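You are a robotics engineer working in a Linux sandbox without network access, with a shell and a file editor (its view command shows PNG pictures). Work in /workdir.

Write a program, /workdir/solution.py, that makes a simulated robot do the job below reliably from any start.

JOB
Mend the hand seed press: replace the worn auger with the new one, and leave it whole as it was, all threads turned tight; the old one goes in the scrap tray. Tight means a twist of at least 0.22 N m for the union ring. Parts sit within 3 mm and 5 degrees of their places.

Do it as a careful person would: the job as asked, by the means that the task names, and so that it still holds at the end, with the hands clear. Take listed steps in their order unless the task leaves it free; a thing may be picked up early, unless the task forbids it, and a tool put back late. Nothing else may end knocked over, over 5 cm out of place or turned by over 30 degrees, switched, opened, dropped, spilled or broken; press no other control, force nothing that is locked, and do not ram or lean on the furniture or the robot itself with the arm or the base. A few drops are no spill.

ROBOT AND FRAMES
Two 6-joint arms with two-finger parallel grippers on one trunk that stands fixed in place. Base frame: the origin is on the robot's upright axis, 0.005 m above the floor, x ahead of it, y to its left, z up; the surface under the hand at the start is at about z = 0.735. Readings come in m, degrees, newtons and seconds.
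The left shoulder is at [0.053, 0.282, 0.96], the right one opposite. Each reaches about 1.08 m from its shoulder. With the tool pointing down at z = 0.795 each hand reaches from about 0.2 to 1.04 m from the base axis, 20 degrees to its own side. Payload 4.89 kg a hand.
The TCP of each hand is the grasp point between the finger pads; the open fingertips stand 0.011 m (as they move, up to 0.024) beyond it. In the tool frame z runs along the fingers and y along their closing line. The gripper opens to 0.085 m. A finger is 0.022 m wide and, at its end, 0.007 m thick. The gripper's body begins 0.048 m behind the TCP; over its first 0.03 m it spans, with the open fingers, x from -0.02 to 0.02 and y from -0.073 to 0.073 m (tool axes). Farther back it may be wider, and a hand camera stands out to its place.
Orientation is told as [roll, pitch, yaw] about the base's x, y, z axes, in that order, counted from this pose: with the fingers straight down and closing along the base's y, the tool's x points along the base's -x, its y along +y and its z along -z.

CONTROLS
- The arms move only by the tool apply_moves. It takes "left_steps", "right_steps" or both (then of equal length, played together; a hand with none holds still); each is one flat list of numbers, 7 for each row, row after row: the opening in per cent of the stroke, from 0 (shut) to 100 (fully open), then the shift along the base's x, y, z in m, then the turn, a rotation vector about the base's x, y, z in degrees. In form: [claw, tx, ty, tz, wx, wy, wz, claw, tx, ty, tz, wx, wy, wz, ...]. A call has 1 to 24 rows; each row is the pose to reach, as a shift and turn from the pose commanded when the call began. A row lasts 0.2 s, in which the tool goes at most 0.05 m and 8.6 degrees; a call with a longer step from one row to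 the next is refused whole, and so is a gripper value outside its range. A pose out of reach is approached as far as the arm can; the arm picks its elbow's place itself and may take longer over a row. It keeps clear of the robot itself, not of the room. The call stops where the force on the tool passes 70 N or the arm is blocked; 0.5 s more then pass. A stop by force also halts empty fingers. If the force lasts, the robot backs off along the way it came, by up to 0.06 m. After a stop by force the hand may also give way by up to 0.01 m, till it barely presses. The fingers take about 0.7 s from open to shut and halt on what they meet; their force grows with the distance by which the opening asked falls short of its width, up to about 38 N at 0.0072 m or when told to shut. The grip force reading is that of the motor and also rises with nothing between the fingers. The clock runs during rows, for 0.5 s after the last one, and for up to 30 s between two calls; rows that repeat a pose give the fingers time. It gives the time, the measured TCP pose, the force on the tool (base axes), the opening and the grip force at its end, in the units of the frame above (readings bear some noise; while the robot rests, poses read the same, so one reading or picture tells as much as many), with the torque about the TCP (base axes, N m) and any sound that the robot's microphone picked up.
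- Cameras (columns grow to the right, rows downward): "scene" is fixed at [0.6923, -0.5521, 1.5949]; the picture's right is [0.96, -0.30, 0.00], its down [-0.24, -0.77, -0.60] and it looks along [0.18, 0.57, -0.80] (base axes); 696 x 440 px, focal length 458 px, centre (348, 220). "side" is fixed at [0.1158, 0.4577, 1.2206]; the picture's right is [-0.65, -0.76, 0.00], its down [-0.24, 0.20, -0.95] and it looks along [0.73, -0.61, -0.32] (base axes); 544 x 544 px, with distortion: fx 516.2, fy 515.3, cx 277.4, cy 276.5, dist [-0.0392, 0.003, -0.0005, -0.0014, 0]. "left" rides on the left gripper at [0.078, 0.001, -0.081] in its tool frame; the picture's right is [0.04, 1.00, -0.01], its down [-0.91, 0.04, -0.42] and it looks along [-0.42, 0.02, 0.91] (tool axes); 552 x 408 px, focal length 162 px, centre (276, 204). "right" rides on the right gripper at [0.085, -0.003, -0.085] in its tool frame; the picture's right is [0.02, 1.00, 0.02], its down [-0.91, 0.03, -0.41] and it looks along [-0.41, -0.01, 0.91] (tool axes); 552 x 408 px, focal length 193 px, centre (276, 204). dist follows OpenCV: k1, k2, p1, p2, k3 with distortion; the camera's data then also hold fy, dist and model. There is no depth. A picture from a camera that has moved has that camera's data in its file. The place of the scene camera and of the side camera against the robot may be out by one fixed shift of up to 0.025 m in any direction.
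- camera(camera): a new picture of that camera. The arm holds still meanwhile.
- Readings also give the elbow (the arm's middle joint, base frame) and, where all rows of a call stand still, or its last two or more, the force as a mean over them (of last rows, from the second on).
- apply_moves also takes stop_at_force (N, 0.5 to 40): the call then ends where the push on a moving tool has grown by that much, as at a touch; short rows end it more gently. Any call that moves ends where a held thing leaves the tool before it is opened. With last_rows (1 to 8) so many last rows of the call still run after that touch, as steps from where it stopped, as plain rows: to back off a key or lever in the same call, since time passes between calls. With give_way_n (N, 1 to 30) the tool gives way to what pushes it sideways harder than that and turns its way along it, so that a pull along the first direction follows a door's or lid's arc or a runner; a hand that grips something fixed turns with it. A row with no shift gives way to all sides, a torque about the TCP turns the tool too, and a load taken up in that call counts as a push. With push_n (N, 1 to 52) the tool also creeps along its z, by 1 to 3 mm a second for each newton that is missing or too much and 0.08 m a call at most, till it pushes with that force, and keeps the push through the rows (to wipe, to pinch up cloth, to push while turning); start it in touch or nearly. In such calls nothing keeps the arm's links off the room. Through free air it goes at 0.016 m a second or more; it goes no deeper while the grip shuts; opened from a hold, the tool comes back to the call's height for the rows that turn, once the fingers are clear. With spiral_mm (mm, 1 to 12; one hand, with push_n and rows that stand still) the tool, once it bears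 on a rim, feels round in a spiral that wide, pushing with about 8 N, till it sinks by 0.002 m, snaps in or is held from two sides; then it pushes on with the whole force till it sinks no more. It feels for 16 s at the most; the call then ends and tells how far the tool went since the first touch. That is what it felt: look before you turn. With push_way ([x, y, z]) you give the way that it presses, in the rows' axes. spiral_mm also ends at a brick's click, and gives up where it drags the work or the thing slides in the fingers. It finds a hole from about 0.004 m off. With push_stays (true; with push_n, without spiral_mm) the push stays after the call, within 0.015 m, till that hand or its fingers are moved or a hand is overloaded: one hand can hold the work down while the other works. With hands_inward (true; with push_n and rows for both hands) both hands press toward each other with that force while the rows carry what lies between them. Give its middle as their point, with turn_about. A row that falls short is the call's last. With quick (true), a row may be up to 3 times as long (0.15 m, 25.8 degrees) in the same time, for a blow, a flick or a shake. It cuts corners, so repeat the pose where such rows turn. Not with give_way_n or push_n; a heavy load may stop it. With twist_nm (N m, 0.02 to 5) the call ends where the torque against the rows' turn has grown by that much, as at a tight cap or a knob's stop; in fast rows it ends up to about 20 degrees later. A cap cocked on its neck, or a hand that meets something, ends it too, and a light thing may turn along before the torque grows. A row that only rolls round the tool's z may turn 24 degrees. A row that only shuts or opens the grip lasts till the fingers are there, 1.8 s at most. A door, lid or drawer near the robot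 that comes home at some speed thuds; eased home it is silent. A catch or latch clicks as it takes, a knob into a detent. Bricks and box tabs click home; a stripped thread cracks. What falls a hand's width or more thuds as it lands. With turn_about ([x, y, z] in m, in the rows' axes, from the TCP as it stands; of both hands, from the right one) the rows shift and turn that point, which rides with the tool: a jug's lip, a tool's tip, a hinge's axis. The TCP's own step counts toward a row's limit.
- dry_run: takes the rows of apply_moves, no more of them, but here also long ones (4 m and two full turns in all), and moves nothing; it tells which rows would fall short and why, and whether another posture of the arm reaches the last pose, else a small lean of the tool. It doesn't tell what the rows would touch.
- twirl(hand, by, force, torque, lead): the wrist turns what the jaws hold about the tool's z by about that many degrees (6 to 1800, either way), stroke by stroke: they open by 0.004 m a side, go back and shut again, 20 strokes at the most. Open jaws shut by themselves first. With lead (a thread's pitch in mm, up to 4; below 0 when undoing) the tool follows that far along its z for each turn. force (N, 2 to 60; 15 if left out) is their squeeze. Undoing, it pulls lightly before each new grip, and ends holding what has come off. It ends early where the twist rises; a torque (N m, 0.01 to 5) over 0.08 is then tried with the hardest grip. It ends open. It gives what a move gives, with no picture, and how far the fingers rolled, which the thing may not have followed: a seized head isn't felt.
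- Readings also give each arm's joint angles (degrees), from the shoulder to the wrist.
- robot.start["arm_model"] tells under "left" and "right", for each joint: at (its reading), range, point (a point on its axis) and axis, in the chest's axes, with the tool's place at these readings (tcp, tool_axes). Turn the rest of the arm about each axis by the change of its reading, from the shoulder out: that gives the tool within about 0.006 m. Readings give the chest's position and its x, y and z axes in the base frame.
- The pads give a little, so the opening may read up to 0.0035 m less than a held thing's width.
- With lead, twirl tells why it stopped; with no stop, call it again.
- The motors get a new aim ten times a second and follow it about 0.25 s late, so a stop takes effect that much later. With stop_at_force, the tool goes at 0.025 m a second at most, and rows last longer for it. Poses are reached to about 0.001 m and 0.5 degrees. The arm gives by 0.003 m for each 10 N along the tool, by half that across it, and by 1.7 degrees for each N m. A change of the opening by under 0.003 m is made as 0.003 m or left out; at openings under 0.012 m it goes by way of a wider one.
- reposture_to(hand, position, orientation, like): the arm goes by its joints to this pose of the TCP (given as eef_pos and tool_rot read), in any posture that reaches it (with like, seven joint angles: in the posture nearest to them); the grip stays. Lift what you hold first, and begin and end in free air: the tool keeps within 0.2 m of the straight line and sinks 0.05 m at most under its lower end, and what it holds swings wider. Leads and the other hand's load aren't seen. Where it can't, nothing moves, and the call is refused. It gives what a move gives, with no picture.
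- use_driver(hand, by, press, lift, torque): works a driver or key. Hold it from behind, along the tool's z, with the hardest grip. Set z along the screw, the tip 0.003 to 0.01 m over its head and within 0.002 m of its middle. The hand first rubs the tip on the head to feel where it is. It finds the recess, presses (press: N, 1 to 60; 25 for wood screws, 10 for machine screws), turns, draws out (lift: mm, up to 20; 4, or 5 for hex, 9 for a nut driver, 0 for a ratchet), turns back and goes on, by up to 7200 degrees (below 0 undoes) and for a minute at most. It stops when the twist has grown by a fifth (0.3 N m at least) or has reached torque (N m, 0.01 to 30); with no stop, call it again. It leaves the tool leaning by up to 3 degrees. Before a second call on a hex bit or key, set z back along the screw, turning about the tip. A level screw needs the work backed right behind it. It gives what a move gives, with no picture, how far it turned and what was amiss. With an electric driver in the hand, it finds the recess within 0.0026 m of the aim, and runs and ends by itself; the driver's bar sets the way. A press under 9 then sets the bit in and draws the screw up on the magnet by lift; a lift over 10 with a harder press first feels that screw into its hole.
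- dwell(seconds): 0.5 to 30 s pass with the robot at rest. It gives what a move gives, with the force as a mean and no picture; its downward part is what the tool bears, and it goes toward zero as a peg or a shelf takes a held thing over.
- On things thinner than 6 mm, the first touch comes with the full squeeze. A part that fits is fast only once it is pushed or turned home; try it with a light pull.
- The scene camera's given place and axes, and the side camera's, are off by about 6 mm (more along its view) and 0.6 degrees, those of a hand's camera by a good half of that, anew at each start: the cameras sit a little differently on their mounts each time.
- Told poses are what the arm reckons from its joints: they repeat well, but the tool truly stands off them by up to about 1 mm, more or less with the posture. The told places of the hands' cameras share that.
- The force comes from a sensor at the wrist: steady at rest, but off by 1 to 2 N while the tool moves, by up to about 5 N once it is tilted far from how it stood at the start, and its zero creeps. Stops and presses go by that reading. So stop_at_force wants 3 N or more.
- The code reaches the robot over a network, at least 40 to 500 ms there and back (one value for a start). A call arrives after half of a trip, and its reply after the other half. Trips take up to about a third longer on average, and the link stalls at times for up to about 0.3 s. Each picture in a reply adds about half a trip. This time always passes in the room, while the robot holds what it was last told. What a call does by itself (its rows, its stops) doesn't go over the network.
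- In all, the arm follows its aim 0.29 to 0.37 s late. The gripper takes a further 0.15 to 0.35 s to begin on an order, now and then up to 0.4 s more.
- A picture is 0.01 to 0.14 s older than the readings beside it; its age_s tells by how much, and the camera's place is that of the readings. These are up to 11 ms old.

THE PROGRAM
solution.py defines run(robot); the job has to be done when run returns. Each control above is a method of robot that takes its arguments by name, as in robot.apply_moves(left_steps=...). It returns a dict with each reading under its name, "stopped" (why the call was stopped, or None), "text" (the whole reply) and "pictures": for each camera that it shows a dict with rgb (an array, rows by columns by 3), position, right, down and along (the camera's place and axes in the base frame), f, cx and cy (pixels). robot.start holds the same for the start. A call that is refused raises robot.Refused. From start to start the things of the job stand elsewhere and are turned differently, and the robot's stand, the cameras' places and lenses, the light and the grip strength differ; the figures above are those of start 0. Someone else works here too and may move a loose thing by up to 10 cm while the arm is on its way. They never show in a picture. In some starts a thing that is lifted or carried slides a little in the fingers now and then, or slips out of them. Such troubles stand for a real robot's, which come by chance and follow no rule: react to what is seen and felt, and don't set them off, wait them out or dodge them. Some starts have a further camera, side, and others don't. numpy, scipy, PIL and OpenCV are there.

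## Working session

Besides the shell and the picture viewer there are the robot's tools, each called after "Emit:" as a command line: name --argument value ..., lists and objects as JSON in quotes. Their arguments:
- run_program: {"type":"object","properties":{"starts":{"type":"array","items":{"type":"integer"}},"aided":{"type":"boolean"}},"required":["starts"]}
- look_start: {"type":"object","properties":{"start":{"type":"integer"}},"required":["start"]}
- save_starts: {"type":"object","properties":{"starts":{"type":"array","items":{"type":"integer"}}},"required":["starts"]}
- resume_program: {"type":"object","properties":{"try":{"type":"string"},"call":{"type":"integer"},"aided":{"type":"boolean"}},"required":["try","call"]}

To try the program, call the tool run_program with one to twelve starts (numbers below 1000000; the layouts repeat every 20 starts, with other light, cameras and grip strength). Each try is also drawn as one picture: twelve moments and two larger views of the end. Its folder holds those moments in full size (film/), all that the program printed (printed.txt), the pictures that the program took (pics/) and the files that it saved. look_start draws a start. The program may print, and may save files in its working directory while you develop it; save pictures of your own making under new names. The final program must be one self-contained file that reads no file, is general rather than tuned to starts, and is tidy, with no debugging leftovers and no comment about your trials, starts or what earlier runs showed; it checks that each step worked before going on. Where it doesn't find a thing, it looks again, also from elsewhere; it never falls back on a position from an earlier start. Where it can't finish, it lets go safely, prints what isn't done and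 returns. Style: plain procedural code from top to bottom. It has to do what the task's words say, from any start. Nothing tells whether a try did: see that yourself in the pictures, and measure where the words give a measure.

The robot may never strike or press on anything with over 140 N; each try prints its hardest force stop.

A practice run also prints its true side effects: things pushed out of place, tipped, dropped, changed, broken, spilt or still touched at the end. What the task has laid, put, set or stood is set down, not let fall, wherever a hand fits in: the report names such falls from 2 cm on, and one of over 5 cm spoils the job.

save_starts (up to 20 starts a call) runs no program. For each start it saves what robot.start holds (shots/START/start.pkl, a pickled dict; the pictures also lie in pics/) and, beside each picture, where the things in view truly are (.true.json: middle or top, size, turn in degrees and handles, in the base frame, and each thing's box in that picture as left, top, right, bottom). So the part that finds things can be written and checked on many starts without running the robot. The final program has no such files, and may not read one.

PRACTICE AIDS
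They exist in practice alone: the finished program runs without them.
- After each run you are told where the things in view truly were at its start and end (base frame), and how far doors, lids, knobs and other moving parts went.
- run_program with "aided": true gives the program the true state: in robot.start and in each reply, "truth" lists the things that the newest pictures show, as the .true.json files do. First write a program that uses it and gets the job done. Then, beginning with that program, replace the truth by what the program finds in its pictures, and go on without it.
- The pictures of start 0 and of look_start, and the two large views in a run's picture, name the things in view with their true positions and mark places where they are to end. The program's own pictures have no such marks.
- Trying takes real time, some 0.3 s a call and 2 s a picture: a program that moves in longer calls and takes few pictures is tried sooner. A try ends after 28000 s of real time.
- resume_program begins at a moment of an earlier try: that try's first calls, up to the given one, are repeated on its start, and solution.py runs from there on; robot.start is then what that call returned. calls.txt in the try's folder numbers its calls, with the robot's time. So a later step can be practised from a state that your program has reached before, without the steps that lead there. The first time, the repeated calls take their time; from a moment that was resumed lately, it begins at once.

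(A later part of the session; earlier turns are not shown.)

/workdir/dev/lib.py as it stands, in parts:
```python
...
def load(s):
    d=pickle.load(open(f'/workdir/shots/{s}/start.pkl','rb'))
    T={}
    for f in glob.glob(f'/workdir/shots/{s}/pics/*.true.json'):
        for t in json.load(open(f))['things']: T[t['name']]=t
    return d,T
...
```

View /workdir/start0/pics/000_scene.png

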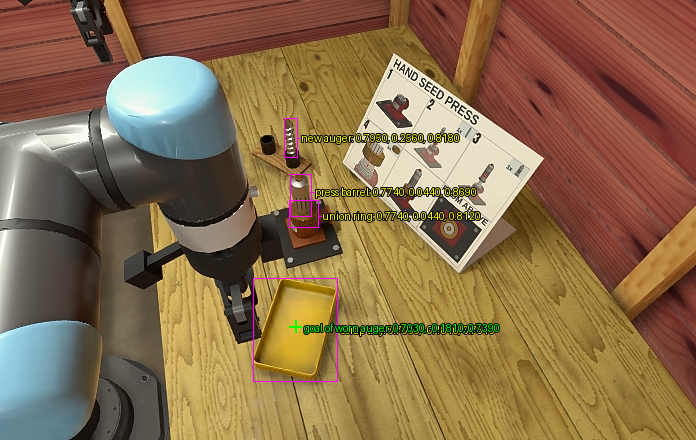

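```bash
cd /workdir; ls runs/009_start4 runs/009_start4/film | head -100; cat runs/009_start4/log.txt | cut -c1-220 | head -120
```

```text
runs/009_start4:
calls.txt
film
film.png
log.txt
pics
printed.txt
solution.py
x001_survey_right.pkl
x002_survey_scene.pkl
x003_orbit_right.pkl
x004_orbit_right.pkl
x005_orbit_right.pkl
x006_orbit_right.pkl
x007_ringpre_right.pkl
x008_ringat_right.pkl
x009_ringfree_right.pkl
x010_barrelopen_right.pkl
x011_bgrip_right.pkl
x012_b1_right.pkl
x013_b2_right.pkl
x014_bpark_right.pkl
x015_orbitL_left.pkl
x016_orbitL_left.pkl
x017_orbitL_left.pkl
x018_orbitL_left.pkl
x019_wopen_left.pkl
x020_wgrip_left.pkl
x021_w1_left.pkl
x022_w2_left.pkl
x023__scene.pkl
x024_w3_left.pkl
x025_w4_left.pkl
x026_w5_left.pkl
x027_laid_left.pkl
x028_surveyL_left.pkl
x029__scene.pkl
x030_orbitA_left.pkl
x031_orbitA_left.pkl
x032_orbitA_left.pkl
x033_orbitA_left.pkl
x034_npre_left.pkl
x035_nopen_left.pkl
x036_ngrip_left.pkl
x037_n1_left.pkl
x038_n2_left.pkl
x039_n3_left.pkl
x040_n4_left.pkl
x041_n5_left.pkl
x042_nturn_left.pkl
x043_nturn_left.pkl
x044_nturn_left.pkl
x045_nturn_left.pkl
x046_nturn_left.pkl
x047_n6_left.pkl
x048_nin_left.pkl
x049_bpark2_right.pkl
x050_b3_right.pkl
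x051_b4_right.pkl
x052_b5_right.pkl
x053_bin_right.pkl
x054_ringtight_right.pkl
x055_ringtight_right.pkl
x056__scene.pkl

runs/009_start4/film:
00_0s.png
01_23s.png
02_47s.png
03_71s.png
04_96s.png
05_121s.png
06_152s.png
07_190s.png
08_237s.png
09_287s.png
10_359s.png
11_406s.png
orb 7.5 r [0.7541, 0.0451, 0.9701] e [-0.9  0.1  0.1] [ 0.2 -0.1  0.2] F [-1.6, -0.5, 0.4] M [0.04, -0.18, 0.13] g 0.0851 0.0
orb 10.3 r [0.7546, 0.0452, 0.9705] e [-0.4  0.2  0.5] [-0.1  0.   0.1] F [-0.8, 0.7, -0.4] M [-0.13, -0.15, -0.01] g 0.0851 0.0
orb 13.2 r [0.7541, 0.0453, 0.9703] e [-0.9  0.3  0.3] [-0.1 -0.2 -0.2] F [-0.9, 0.7, -0.6] M [-0.1, -0.2, -0.07] g 0.0851 0.1
orb 16.1 r [0.7543, 0.0451, 0.9703] e [-0.7  0.1  0.3] [-0.1 -0.1 -0. ] F [0.6, 0.6, -0.7] M [-0.04, 0.05, 0.06] g 0.0851 0.0
at 23.0 r [0.7497, 0.0414, 0.8177] e [-0.2  0.3 -0.1] [0.  0.  0.1] F [-0.9, 1.1, 0.1] M [-0.2, -0.15, -0.1] g 0.0692 0.1 taken
stroke 32.1 r [0.7551, 0.0376, 0.8184] e [ 0.7 -1.   0.1] [-0.1 -0.2 -0.2] F [3.4, -4.3, -1.2] M [-0.1, -0.17, 0.0] g 0.0559 38.3
stroke 44.5 r [0.7549, 0.0378, 0.8187] e [ 0.5 -0.8 -0.2] [-0.  -0.1 -0.1] F [2.9, -3.0, -0.4] M [0.09, -0.08, 0.03] g 0.0552 38.7
pull 475 0.0000 82.3 r [0.755, 0.0377, 0.82] e [ 0.6 -0.9 -4.4] [-0.3  0.   0.1] F [6.6, -3.3, -10.3] M [0.12, -0.05, 0.12] g 0.0573 38.6
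pull 570 0.0000 97.9 r [0.755, 0.0378, 0.8202] e [ 0.6 -0.8 -4.8] [-0.1 -0.2 -0. ] F [4.0, -3.2, -6.5] M [-0.27, -0.4, -0.04] g 0.0568 38.2
pull 665 0.0001 113.4 r [0.7551, 0.0377, 0.8212] e [ 0.7 -0.9 -4.3] [-0.  -0.2  0.1] F [5.4, -3.0, -9.2] M [-0.11, -0.28, 0.07] g 0.0559 38.6
pull 760 0.0001 128.7 r [0.7549, 0.0373, 0.8217] e [ 0.5 -1.3 -4.3] [-0.3 -0.  -0.1] F [4.5, -3.0, -8.8] M [-0.03, -0.09, 0.05] g 0.0552 37.8
pull 855 0.0000 143.7 r [0.7548, 0.0376, 0.8222] e [ 0.4 -1.  -4.3] [-0.2  0.   0. ] F [5.1, -2.1, -8.6] M [-0.07, -0.1, 0.06] g 0.0564 39.0
pull 950 0.0000 159.3 r [0.755, 0.0377, 0.8227] e [ 0.6 -0.9 -4.4] [-0.2 -0.2  0.1] F [5.0, -2.7, -8.8] M [-0.15, -0.3, 0.06] g 0.0568 38.5
pull 1045 0.0041 175.2 r [0.7548, 0.039, 0.8273] e [ 0.4  0.4 -0.3] [-0.1 -0.2  0.1] F [1.0, -0.4, -2.7] M [0.12, 0.04, 0.15] g 0.0573 38.3
   T union ring [[0.755, 0.045, 0.814], [0.057, 0.057, 0.021], -123.0, 0, [0.803, 0.825]]
   T new auger [[0.732, 0.18, 0.814], [0.022, 0.022, 0.133], 171.0, 0, [0.748, 0.881]]
   T scrap [[0.659, -0.179, 0.74], [0.185, 0.108], -124.0]
bgrip 187.9 r [0.7535, 0.0441, 0.8755] e [-0.1 -0.3 -0.3] [ 0.1  0.2 -0.1] F [-1.4, 0.0, 0.5] M [-0.15, -0.14, -0.04] g 0.0329 39.0
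   H bgrip 187.9 press barrel [  2.   1. -14.] 0 -89.0 gap 0.0329 39.0 [-1.4, 0.0, 0.5]
blift 190.4 r [0.7532, 0.0438, 0.8954] e [-0.4 -0.6 -0.4] [ 0.1  0.3 -0.1] F [-0.3, 0.9, -5.4] M [-0.16, -0.12, -0.06] g 0.0329 38.7
   H b1 190.4 press barrel [  2.   1. -14.] 0 -89.0 gap 0.0329 38.7 [-0.3, 0.9, -5.4]
   H b2 193.0 press barrel [  2.   1. -14.] 0 -89.0 gap 0.0329 38.9 [-0.7, 1.0, -5.3]
   H bpark 197.5 press barrel [  2.   1. -15.] 0 -89.0 gap 0.0329 39.1 [-1.0, 0.7, -4.9]
orb 201.4 l [0.7544, 0.0444, 0.9499] e [-0.6 -0.6 -0.1] [-0.1  0.2  0.2] F [-0.1, 0.4, -0.8] M [-0.09, 0.06, 0.01] g 0.0851 0.0
orb 204.4 l [0.7545, 0.0447, 0.9505] e [-0.5 -0.3  0.5] [-0.  -0.2  0.1] F [0.1, -0.3, -1.8] M [-0.06, -0.12, 0.1] g 0.0851 0.1
orb 207.2 l [0.754, 0.045, 0.9499] e [-1.   0.  -0.1] [ 0.  -0.1 -0. ] F [0.0, -0.2, -0.7] M [0.04, -0.06, 0.05] g 0.0851 0.2
orb 210.1 l [0.7554, 0.045, 0.95] e [0.4 0.  0. ] [-0.1  0.1 -0.2] F [0.5, -0.5, -0.4] M [0.09, -0.03, 0.15] g 0.0851 0.1
   T worn auger [[0.756, 0.045, 0.82], [0.022, 0.022, 0.133], -89.0, 0, [0.754, 0.887]]
   T new auger [[0.732, 0.18, 0.814], [0.022, 0.022, 0.133], 171.0, 0, [0.748, 0.881]]
   T scrap [[0.659, -0.179, 0.74], [0.185, 0.108], -124.0]
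wopen 216.5 l [0.7487, 0.047, 0.8373] e [-0.1 -0.1 -0.3] [-0.1 -0.1 -0. ] F [0.6, 0.1, -2.0] M [-0.08, -0.18, 0.08] g 0.0513 0.1 taken
wgrip 218.7 l [0.7487, 0.047, 0.8371] e [-0.1 -0.1 -0.5] [-0.1 -0.1 -0. ] F [0.6, 0.4, -1.7] M [-0.06, -0.19, 0.11] g 0.0216 38.9
   H wgrip 218.7 worn auger [  7.  -3. -17.] 0 -89.0 gap 0.0216 38.9 [0.6, 0.4, -1.7]
wlift 221.2 l [0.749, 0.0469, 0.8571] e [ 0.2 -0.2 -0.5] [-0. -0. -0.] F [-0.2, 0.4, -5.1] M [-0.04, -0.17, 0.1] g 0.0216 38.6
   H w1 221.2 worn auger [  7.  -3. -17.] 0 -89.0 gap 0.0216 38.6 [-0.2, 0.4, -5.1]
   H w2 224.1 worn auger [  7.  -3. -17.] 0 -89.0 gap 0.0216 38.3 [0.4, -0.8, -5.0]
   T scrap [[0.659, -0.179, 0.74], [0.185, 0.108], -124.0]
overtray 230.0 l [0.6689, -0.1643, 0.8765] e [ 0.   0.1 -0.1] [-0.1  0.1  0.1] F [-0.3, 0.2, -2.0] M [0.07, 0.0, 0.03] g 0.0216 38.9
   H w3 230.0 worn auger [-10. -15.  -7.] 90 -34.0 gap 0.0216 38.9 [-0.3, 0.2, -2.0]
   T scrap [[0.659, -0.179, 0.74], [0.185, 0.108], -124.0]
   H w4 231.8 worn auger [-10. -14.  -7.] 90 -34.0 gap 0.0216 38.8 [-0.4, 0.7, -2.1]
   T scrap [[0.659, -0.179, 0.74], [0.185, 0.108], -124.0]
wdown 235.5 l [0.6687, -0.1645, 0.7664] e [-0.2 -0.1  0. ] [-0.  0. -0.] F [0.6, 0.6, -1.7] M [0.04, 0.08, 0.0] g 0.0216 38.8 stopped in row 13 (left hand): F
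   H w5 235.5 worn auger [-10. -14.  -7.] 90 -34.0 gap 0.0216 38.8 [0.6, 0.6, -1.7]
   T worn auger [[0.669, -0.185, 0.751], [0.022, 0.022, 0.133], -34.0, 90, [0.737, 0.766]]
   T scrap [[0.659, -0.179, 0.74], [0.185, 0.108], -124.0]
   T new auger [[0.732, 0.18, 0.814], [0.022, 0.022, 0.133], 171.0, 0, [0.748, 0.881]]
   T new auger [[0.732, 0.18, 0.814], [0.022, 0.022, 0.133], 171.0, 0, [0.748, 0.881]]
orb 245.9 l [0.7321, 0.1798, 0.9395] e [ 0.1 -0.2 -0.5] [ 0.1 -0.2 -0.1] F [0.1, -0.2, -0.4] M [0.05, -0.08, 0.1] g 0.0849 0.1
orb 248.6 l [0.7321, 0.1803, 0.9398] e [ 0.1  0.3 -0.2] [-0.2 -0.2  0. ] F [-0.2, 0.0, -1.2] M [0.02, -0.14, 0.07] g 0.0849 0.0
orb 251.2 l [0.7319, 0.1797, 0.9403] e [-0.1 -0.3  0.3] [ 0.2 -0.3  0. ] F [0.3, -0.4, -1.4] M [-0.01, -0.06, 0.08] g 0.0849 0.1
orb 253.9 l [0.7314, 0.1797, 0.94] e [-0.6 -0.3  0. ] [-0.1 -0.1 -0.1] F [0.0, 0.3, -0.9] M [-0.07, 0.04, 0.0] g 0.0849 0.1
   T new auger [[0.732, 0.18, 0.814], [0.022, 0.022, 0.133], 171.0, 0, [0.748, 0.881]]
   T new auger [[0.732, 0.18, 0.814], [0.022, 0.022, 0.133], 171.0, 0, [0.748, 0.881]]
nopen 259.5 l [0.7307, 0.1802, 0.8468] e [ 0.2 -0.  -0.3] [-0.1 -0.2 -0.2] F [0.3, 0.0, -1.1] M [0.0, -0.05, 0.08] g 0.06 0.0 taken
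ngrip 261.8 l [0.7309, 0.1802, 0.8469] e [ 0.4 -0.  -0.2] [-0.1 -0.2 -0.2] F [0.1, 0.4, -0.9] M [-0.02, -0.08, 0.07] g 0.0221 39.1
   H ngrip 261.8 new auger [  1.  -1. -33.] 0 171.0 gap 0.0221 39.1 [0.1, 0.4, -0.9]
nlift 264.3 l [0.7303, 0.1799, 0.8667] e [-0.2 -0.3 -0.4] [-0.1 -0.2 -0.2] F [0.1, 0.1, -4.4] M [-0.03, -0.13, 0.05] g 0.0221 38.9
   H n1 264.3 new auger [  2.  -1. -33.] 0 171.0 gap 0.0221 38.9 [0.1, 0.1, -4.4]
   H n2 266.3 new auger [  1.  -0. -32.] 0 171.0 gap 0.0221 39.2 [-0.2, 0.1, -4.2]
   H n3 269.3 new auger [  1.  -2. -33.] 0 116.0 gap 0.0221 38.8 [-0.1, 0.8, -3.7]
   H n4 270.9 new auger [  1.  -2. -33.] 0 116.0 gap 0.0221 39.1 [-0.1, 0.3, -3.5]
ndown 275.7 l [0.7546, 0.0462, 0.8632] e [ 0.3 -0.1  0. ] [-0.  -0.2 -0. ] F [0.4, 0.0, -3.1] M [-0.04, -0.01, 0.02] g 0.0221 38.9 stopped in row 18 (left hand): F
   H n5 275.7 new auger [  0.  -1. -32.] 0 116.0 gap 0.0221 38.9 [0.4, 0.0, -3.1]
   T new auger [[0.755, 0.045, 0.831], [0.022, 0.022, 0.133], 116.0, 0, [0.764, 0.897]]
seat z 0.8530085239725474
preload 277.4 l [0.7547, 0.0462, 0.8632] e [ 0.4 -0.1  1.5] [-0.  -0.2 -0. ] F [-0.1, 0.1, 1.0] M [0.02, 0.03, 0.03] g 0.0221 38.3
nturn 280.3 l [0.7541, 0.0459, 0.8636] e [ 0.2 -0.1  1.9] [ 0.1 -0.3 -0.1] F [0.8, -0.3, 2.7] M [-0.18, -0.15, 0.0] g 0.0221 38.9
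   T new auger [[0.755, 0.045, 0.831], [0.022, 0.022, 0.133], 138.0, 0, [0.764, 0.898]]
nturn 283.5 l [0.7536, 0.0454, 0.8631] e [ 0.  -0.1  1.4] [ 0.1 -0.5  0. ] F [1.8, 1.5, 1.5] M [0.02, -0.27, 0.05] g 0.0221 38.6
   T new auger [[0.755, 0.045, 0.83], [0.022, 0.022, 0.133], 160.0, 1, [0.764, 0.897]]
nturn 286.8 l [0.7534, 0.0455, 0.8614] e [-0.1  0.6 -0.3] [ 0.1 -0.1 -0.2] F [0.7, 0.2, -4.4] M [0.0, -0.18, 0.07] g 0.0221 38.7
   T new auger [[0.755, 0.045, 0.829], [0.022, 0.022, 0.133], -178.0, 0, [0.762, 0.895]]
nturn 290.0 l [0.7536, 0.0439, 0.8631] e [-0.  -0.5  1.4] [ 0.3 -0.3 -0.1] F [0.8, 1.2, 1.6] M [0.15, -0.22, 0.04] g 0.0221 38.6
   T new auger [[0.755, 0.045, 0.83], [0.022, 0.022, 0.133], -156.0, 1, [0.764, 0.897]]
nturn 293.2 l [0.754, 0.0434, 0.8636] e [ 0.  -0.5  1.9] [ 0.1 -0.1 -0.1] F [1.3, 1.8, 2.7] M [0.05, -0.25, 0.01] g 0.0221 39.1
   T new auger [[0.755, 0.044, 0.831], [0.022, 0.022, 0.133], -134.0, 1, [0.764, 0.898]]
nseat 295.2 l [0.7538, 0.0432, 0.8636] e [-0.2 -0.7  0. ] [ 0.3 -0.2  0. ] F [0.8, 0.8, 0.5] M [0.04, -0.24, 0.04] g 0.0221 38.8 stopped in row 4 (left hand): F
   H n6 295.2 new auger [  1.   1. -33.] 1 -134.0 gap 0.0221 38.8 [0.8, 0.8, 0.5]
   T new auger [[0.755, 0.046, 0.831], [0.022, 0.022, 0.133], -134.0, 1, [0.764, 0.898]]
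   H bpark2 302.8 press barrel [  2.   1. -15.] 0 -88.0 gap 0.0329 38.9 [-0.8, 1.6, -5.3]
   H b3 307.7 press barrel [  2.   2. -14.] 0 -88.0 gap 0.0329 39.0 [-0.7, 1.3, -5.6]
   H b4 309.3 press barrel [  2.   1. -14.] 0 -88.0 gap 0.0329 39.0 [-0.6, 1.4, -4.8]
bdown 315.3 r [0.7544, 0.0443, 0.8802] e [ 0.8 -0.1  0. ] [ 0.1  0.3 -0.1] F [-0.7, 1.2, -2.8] M [-0.2, -0.18, -0.07] g 0.0329 39.4 stopped in row 24 (right hand): F
bz 0.875807031435234
   H b5 315.3 press barrel [  2.   1. -14.] 0 -88.0 gap 0.0329 39.4 [-0.7, 1.2, -2.8]
   T press barrel [[0.757, 0.045, 0.866], [0.043, 0.043, 0.105], -82.0, 1, [0.813, 0.919]]
   T union ring [[0.755, 0.045, 0.814], [0.057, 0.057, 0.021], -123.0, 0, [0.803, 0.825]]
tight 380 370.8 r [0.7497, 0.0413, 0.8252] e [0. 0. 0.] [0. 0. 0.] F [-1.3, 0.4, 0.1] M [-0.18, -0.17, -0.38] g 0.0557 38.6 stopped in row 12 (right hand): M
   T union ring [[0.755, 0.045, 0.812], [0.057, 0.057, 0.021], -101.0, 0, [0.802, 0.823]]
zero 376.9 r [0.7528, 0.0388, 0.8236] e [-0.5 -0.  -0.1] [-0.  -0.1  0.6] F [0.2, 0.9, -1.3] M [0.01, -0.08, 0.06] g 0.0688 0.1
gripped 380.9 r [0.754, 0.0383, 0.8241] e [ 0.7 -0.5  0.4] [-0.1 -0.2  0.5] F [1.9, -1.4, 0.8] M [0.0, -0.05, 0.09] g 0.0568 38.2
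t 383.0 r [0.7539, 0.0384, 0.8241] e [ 0.7 -0.5  0.4] [-0.1 -0.2  1. ] F [2.8, -1.3, -1.1] M [0.01, -0.08, 0.25] g 0.0568 39.0
t 385.1 r [0.7537, 0.0384, 0.8241] e [ 0.7 -0.5  0.4] [-0.1 -0.2  1.2] F [2.7, -0.9, -1.2] M [0.03, -0.06, 0.24] g 0.0568 39.0
t 387.3 r [0.7535, 0.0385, 0.8241] e [ 0.6 -0.5  0.4] [-0.1 -0.2  1.2] F [2.4, -1.9, -1.4] M [0.04, -0.1, 0.24] g 0.0568 38.8
t 389.4 r [0.7536, 0.0384, 0.8239] e [ 0.9 -0.6  0.2] [-0.1 -0.2  1.2] F [2.1, -1.9, -1.4] M [0.04, -0.13, 0.21] g 0.0568 38.0
t 391.5 r [0.7534, 0.0385, 0.8239] e [ 0.8 -0.6  0.2] [-0.1 -0.2  1.2] F [3.0, -2.0, 0.3] M [0.01, -0.1, 0.24] g 0.0568 38.7
t 393.6 r [0.7533, 0.0386, 0.8239] e [ 0.9 -0.6  0.2] [-0.1 -0.2  1.2] F [2.7, -2.3, 0.2] M [0.01, -0.05, 0.28] g 0.0568 38.5
t 395.7 r [0.7531, 0.0386, 0.8239] e [ 0.9 -0.6  0.2] [ 0.  -0.2  1.3] F [2.2, -2.1, 0.1] M [0.03, -0.05, 0.31] g 0.0568 38.7
t 397.9 r [0.7527, 0.0387, 0.8239] e [ 0.6 -0.6  0.2] [ 0.  -0.2  1. ] F [2.3, -1.3, 0.2] M [-0.04, -0.07, 0.3] g 0.0568 38.0
   T union ring [[0.755, 0.045, 0.812], [0.057, 0.057, 0.021], -113.0, 0, [0.802, 0.823]]
```

```bash
cd /workdir; cat dev/mx.py; R=runs/009_start4; python3 dev/mx.py dev/a.png 3 1 $R/x001* $R/x003* $R/x005* $R/x007* $R/x008* $R/x010* $R/x013* $R/x016* $R/x019*;  python3 dev/mx.py dev/b.png 3 1 $R/x022* $R/x024* $R/x027* $R/x031* $R/x034* $R/x035* $R/x040* $R/x048* $R/x051*
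```

```text
from lib import *
import sys
# usage: mx.py out ncols scale files...
out,n,sc=sys.argv[1],int(sys.argv[2]),float(sys.argv[3])
ims=[]
for f in sys.argv[4:]:
    p=pickle.load(open(f,'rb'))[0]
    im=cv2.resize(p['rgb'],None,fx=sc,fy=sc,interpolation=cv2.INTER_CUBIC)
    cv2.putText(im,f.split('/')[-1],(4,14),0,.5,(0,255,255),1)
    ims.append(im)
montage(ims,n,out)
```

View /workdir/dev/a.png

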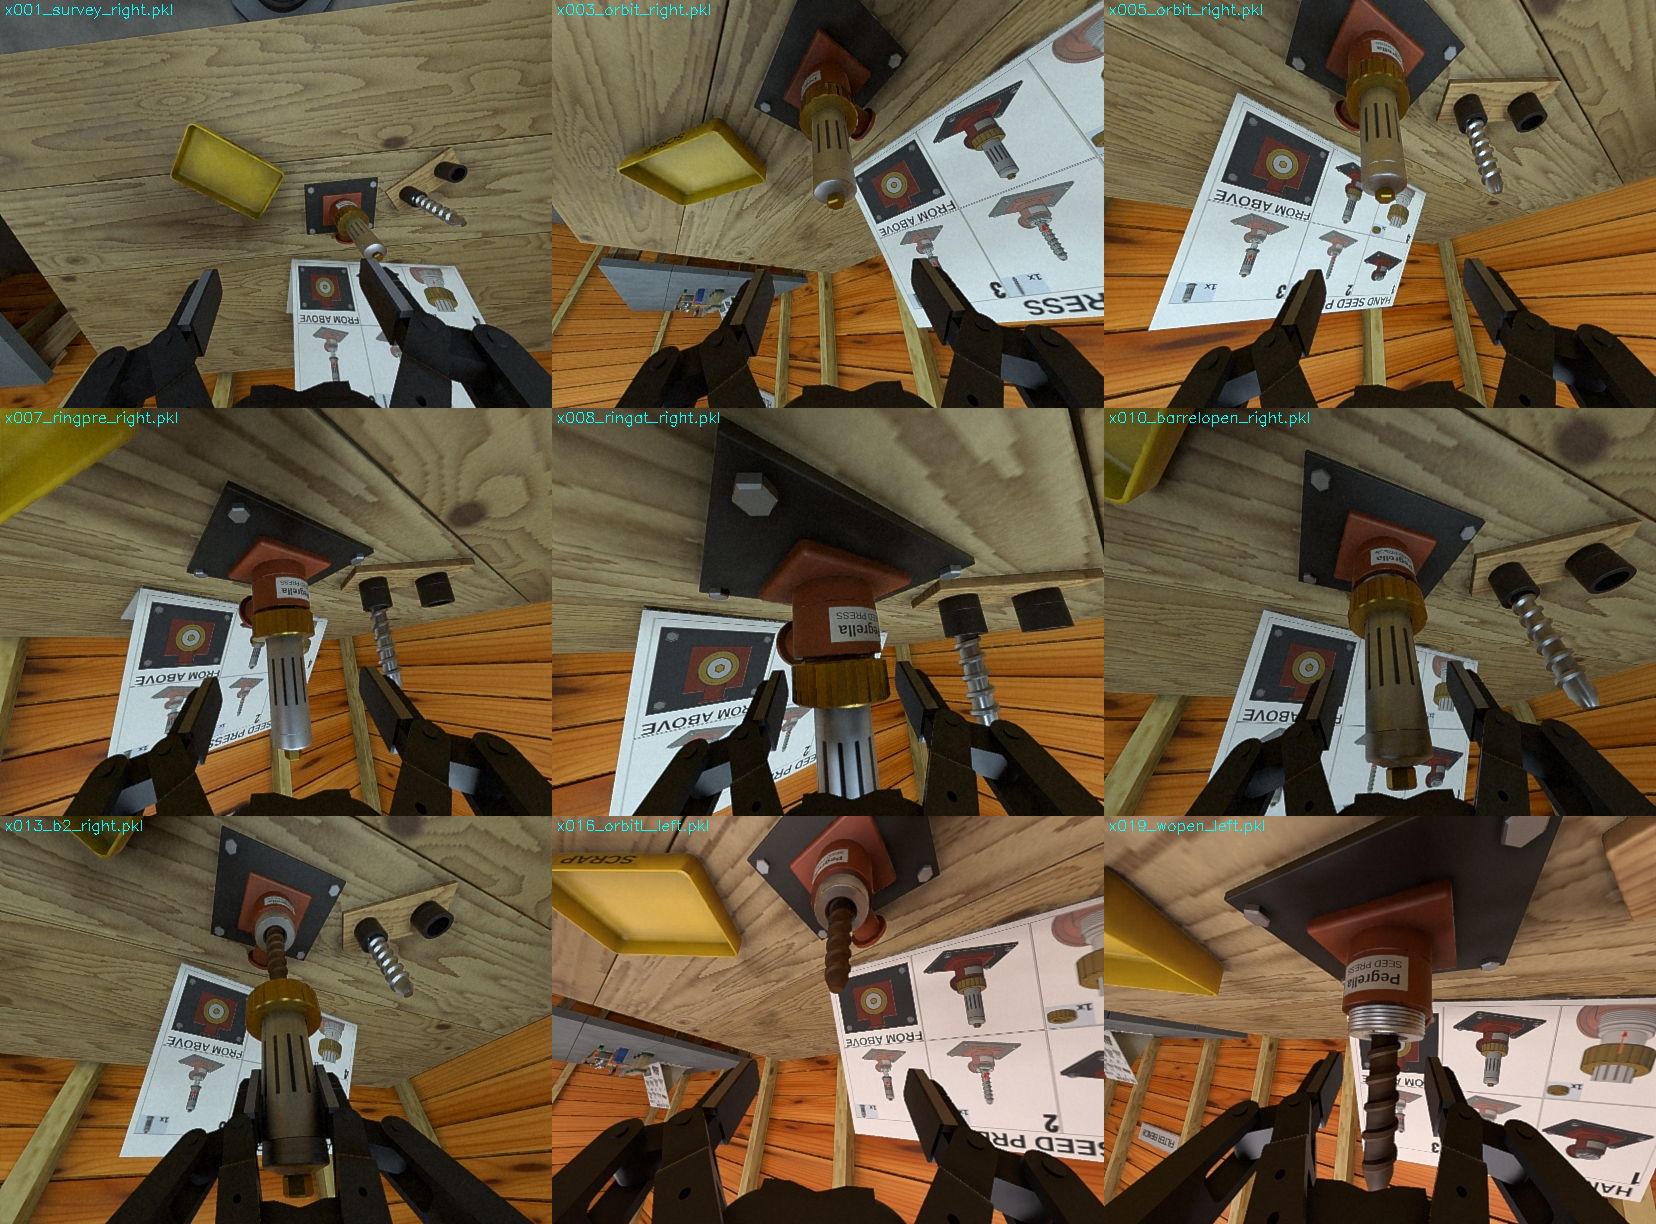

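View /workdir/dev/b.png

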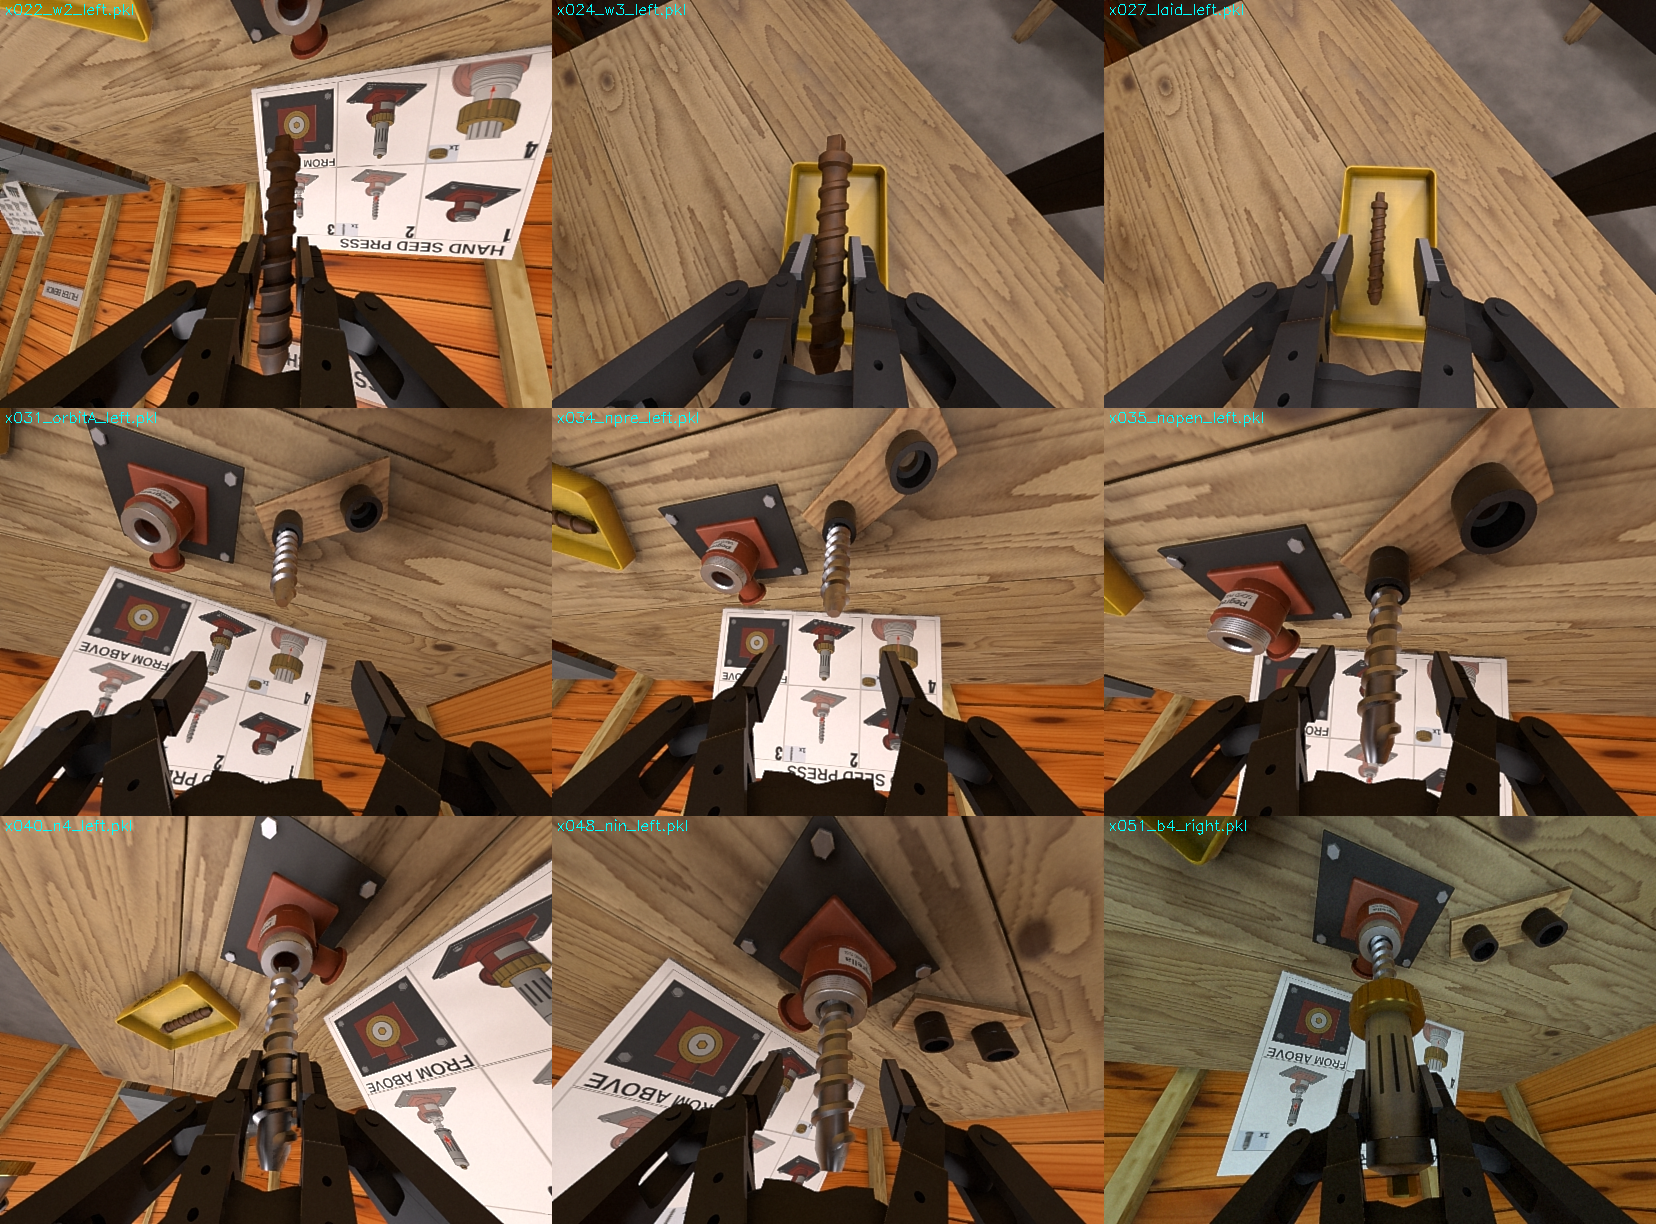

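```bash
cd /workdir/dev; cat > t4.py <<'E'
from lib import *
from scipy.spatial.transform import Rotation as Rot
np.set_printoptions(precision=3,suppress=True,linewidth=160)
R0=np.diag([-1.,1,-1]);Z=np.array([0,0,1.])
def ori(az,t):return Rot.from_euler('ZY',[az,-t],degrees=True).as_matrix()@R0
def spare(h,p,R):
    sd=1 if h=='left' else -1
    B=np.array([.06,.42*sd,.96]);W=p-.242*R[:,2];d=W-B
    ph=np.arctan2(d[1],d[0])+np.arcsin(sd*.134/np.hypot(*d[:2]))
    n=np.array([-np.sin(ph),np.cos(ph),0]);a=np.cross(R[:,2],n);a/=np.linalg.norm(a)
    J=W-.1*a-B;J-=n*(J@n)
    return .817-np.linalg.norm(J)
for s in range(20):
    d,T=load(s)
    c=np.array(T['union ring']['centre']);a=np.array(T['new auger']['centre']);t=np.array(T['scrap']['top']);ty=T['scrap']['yaw']
    o=[]
    for h in('left','right'):
        o.append([max(spare(h,t+Z*.025,ori(ty+k+e,-35)) for k in(0,180) for e in(-25,0,25)),
        max(spare(h,a+Z*.03,ori(az,30)) for az in range(-60,61,10)),max(spare(h,a+Z*.03,ori(az,50)) for az in range(-60,61,10)),
        max(spare(h,c+Z*.05,ori(az,30)) for az in range(-60,61,10))])
        rg=[az for az in range(-120,121,5) if spare(h,c,ori(az,50))>.02];o[-1]+=[min(rg),max(rg)]
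    L=T['press leaflet']
    print(s,c[:2],a[:2],t[:2],ty,'L',np.array(o[0]),'R',np.array(o[1]))
for s in range(20):
    d,T=load(s);L=T['press leaflet'];c=np.array(T['union ring']['centre']);H=T.get('auger holder')
    print(s,np.array(L['centre'])-c,L['size'],L['yaw'],L['tilt'],'| holder',H and (np.array(H['centre'])-T['new auger']['centre'],H['size'],H['yaw']),T['scrap']['size'],T['scrap tray']['size'],T['new auger']['size'][2])
E
python3 t4.py
```

```text
Traceback (most recent call last):
  File "/workdir/dev/t4.py", line 22, in <module>
    L=T['press leaflet']
      ~^^^^^^^^^^^^^^^^^
KeyError: 'press leaflet'
```

```bash
cd /workdir/dev; python3 - <<'E'
from lib import *
for s in range(20):
    print(s,list(load(s)[1]))
E
sed -i "s/^    L=T\['press leaflet'\]$//" t4.py; sed -i '/^for s in range(20):$/{x;s/^/x/;/xx/{x;Q};x}' t4.py; python3 t4.py; cat ../runs/009_start4/printed.txt | tail -20
```

```text
0 ['new auger', 'press barrel', 'union ring', 'scrap', 'scrap tray']
1 ['new auger', 'press barrel', 'union ring', 'scrap', 'scrap tray']
2 ['new auger', 'press barrel', 'union ring', 'scrap']
3 ['new auger', 'press barrel', 'union ring', 'scrap']
4 ['new auger', 'press barrel', 'union ring', 'scrap', 'scrap tray', 'auger holder']
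5 ['new auger', 'press barrel', 'union ring', 'scrap', 'scrap tray', 'auger holder']
6 ['new auger', 'press barrel', 'union ring', 'scrap']
7 ['new auger', 'press barrel', 'union ring', 'scrap', 'scrap tray', 'auger holder']
8 ['new auger', 'press barrel', 'union ring', 'scrap']
9 ['new auger', 'press barrel', 'union ring', 'scrap', 'scrap tray', 'auger holder']
10 ['new auger', 'press barrel', 'union ring', 'scrap', 'scrap tray']
11 ['new auger', 'press barrel', 'union ring', 'scrap', 'scrap tray']
12 ['new auger', 'press barrel', 'union ring', 'scrap', 'auger holder', 'scrap tray']
13 ['new auger', 'press barrel', 'union ring', 'scrap', 'scrap tray', 'auger holder', 'press leaflet']
14 ['new auger', 'press barrel', 'union ring', 'scrap', 'auger holder']
15 ['new auger', 'press barrel', 'union ring', 'scrap', 'scrap tray', 'auger holder']
16 ['new auger', 'press barrel', 'union ring', 'scrap', 'scrap tray']
17 ['new auger', 'press barrel', 'union ring', 'scrap', 'scrap tray']
18 ['new auger', 'press barrel', 'union ring', 'scrap', 'auger holder', 'scrap tray']
19 ['new auger', 'press barrel', 'union ring', 'scrap', 'scrap tray', 'auger holder']
0 [0.774 0.044] [0.795 0.256] [ 0.703 -0.181] -119.0 L [   0.125    0.284    0.33     0.228 -120.      80.   ] R [  0.364   0.035   0.079   0.182 -65.    120.   ]
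1 [0.669 0.072] [0.792 0.14 ] [ 0.665 -0.125] -63.0 L [   0.235    0.253    0.298    0.335 -120.     120.   ] R [  0.302   0.113   0.157   0.252 -80.    120.   ]
2 [ 0.77  -0.031] [0.666 0.093] [ 0.732 -0.277] -72.0 L [   0.079    0.351    0.396    0.193 -120.      70.   ] R [  0.297   0.243   0.287   0.226 -80.    120.   ]
3 [ 0.744 -0.066] [0.829 0.149] [ 0.71  -0.315] -102.0 L [   0.054    0.22     0.266    0.194 -120.      65.   ] R [  0.363   0.077   0.122   0.264 -95.    120.   ]
4 [0.755 0.045] [0.732 0.18 ] [ 0.659 -0.179] -124.0 L [   0.153    0.325    0.37     0.246 -120.      85.   ] R [  0.408   0.134   0.178   0.198 -70.    120.   ]
5 [ 0.75  -0.039] [0.733 0.172] [ 0.66  -0.269] -146.0 L [   0.073    0.32     0.367    0.205 -120.      70.   ] R [  0.435   0.138   0.183   0.246 -85.    120.   ]
6 [ 0.793 -0.056] [0.926 0.003] [ 0.787 -0.275] -87.0 L [   0.037    0.073    0.117    0.16  -120.      60.   ] R [  0.254   0.071   0.114   0.217 -80.    120.   ]
7 [0.83  0.112] [0.718 0.144] [ 0.751 -0.108] -113.0 L [   0.136    0.324    0.371    0.205 -120.      80.   ] R [  0.289   0.169   0.213   0.097 -35.    105.   ]
8 [0.786 0.027] [0.791 0.159] [ 0.825 -0.177] -125.0 L [   0.012    0.261    0.306    0.209 -120.      75.   ] R [  0.246   0.102   0.146   0.181 -65.    120.   ]
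9 [ 0.802 -0.008] [0.852 0.184] [ 0.716 -0.23 ] -85.0 L [   0.122    0.209    0.255    0.177 -120.      65.   ] R [  0.319   0.037   0.082   0.185 -70.    120.   ]
10 [ 0.805 -0.044] [0.801 0.142] [ 0.755 -0.256] -79.0 L [   0.077    0.245    0.29     0.156 -120.      60.   ] R [  0.268   0.104   0.149   0.2   -75.    120.   ]
11 [0.8   0.102] [0.814 0.251] [ 0.845 -0.088] -76.0 L [   0.109    0.263    0.31     0.228 -120.      85.   ] R [  0.143   0.023   0.068   0.127 -45.    115.   ]
12 [0.813 0.125] [0.795 0.296] [ 0.715 -0.129] -80.0 L [   0.191    0.292    0.338    0.226 -120.      90.   ] R [  0.29    0.007   0.051   0.104 -40.    110.   ]
13 [ 0.705 -0.002] [0.76  0.174] [ 0.619 -0.191] -89.0 L [   0.218    0.295    0.341    0.264 -120.      90.   ] R [  0.419   0.116   0.161   0.266 -90.    120.   ]
14 [0.804 0.154] [0.763 0.336] [ 0.883 -0.08 ] -127.0 L [   0.02     0.331    0.376    0.246 -120.      95.   ] R [  0.158   0.002   0.044   0.094 -35.    110.   ]
15 [0.659 0.175] [0.767 0.364] [ 0.573 -0.001] -79.0 L [   0.387    0.33     0.374    0.392 -120.     120.   ] R [  0.369  -0.022   0.021   0.191 -55.    120.   ]
16 [0.832 0.027] [0.954 0.105] [ 0.772 -0.216] -53.0 L [   0.091    0.086    0.131    0.167 -120.      65.   ] R [  0.27   -0.004   0.04    0.141 -55.    115.   ]
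17 [ 0.689 -0.034] [0.718 0.139] [ 0.647 -0.32 ] -84.0 L [   0.102    0.322    0.369    0.26  -120.      85.   ] R [   0.391    0.172    0.216    0.298 -100.     120.   ]
18 [0.832 0.14 ] [0.81  0.336] [ 0.721 -0.11 ] -123.0 L [   0.142    0.282    0.328    0.213 -120.      85.   ] R [  0.321  -0.032   0.012   0.079 -30.    105.   ]
19 [ 0.726 -0.008] [0.609 0.116] [ 0.62 -0.22] -71.0 L [   0.198    0.412    0.461    0.242 -120.      80.   ] R [  0.384   0.269   0.316   0.251 -85.    120.   ]
```

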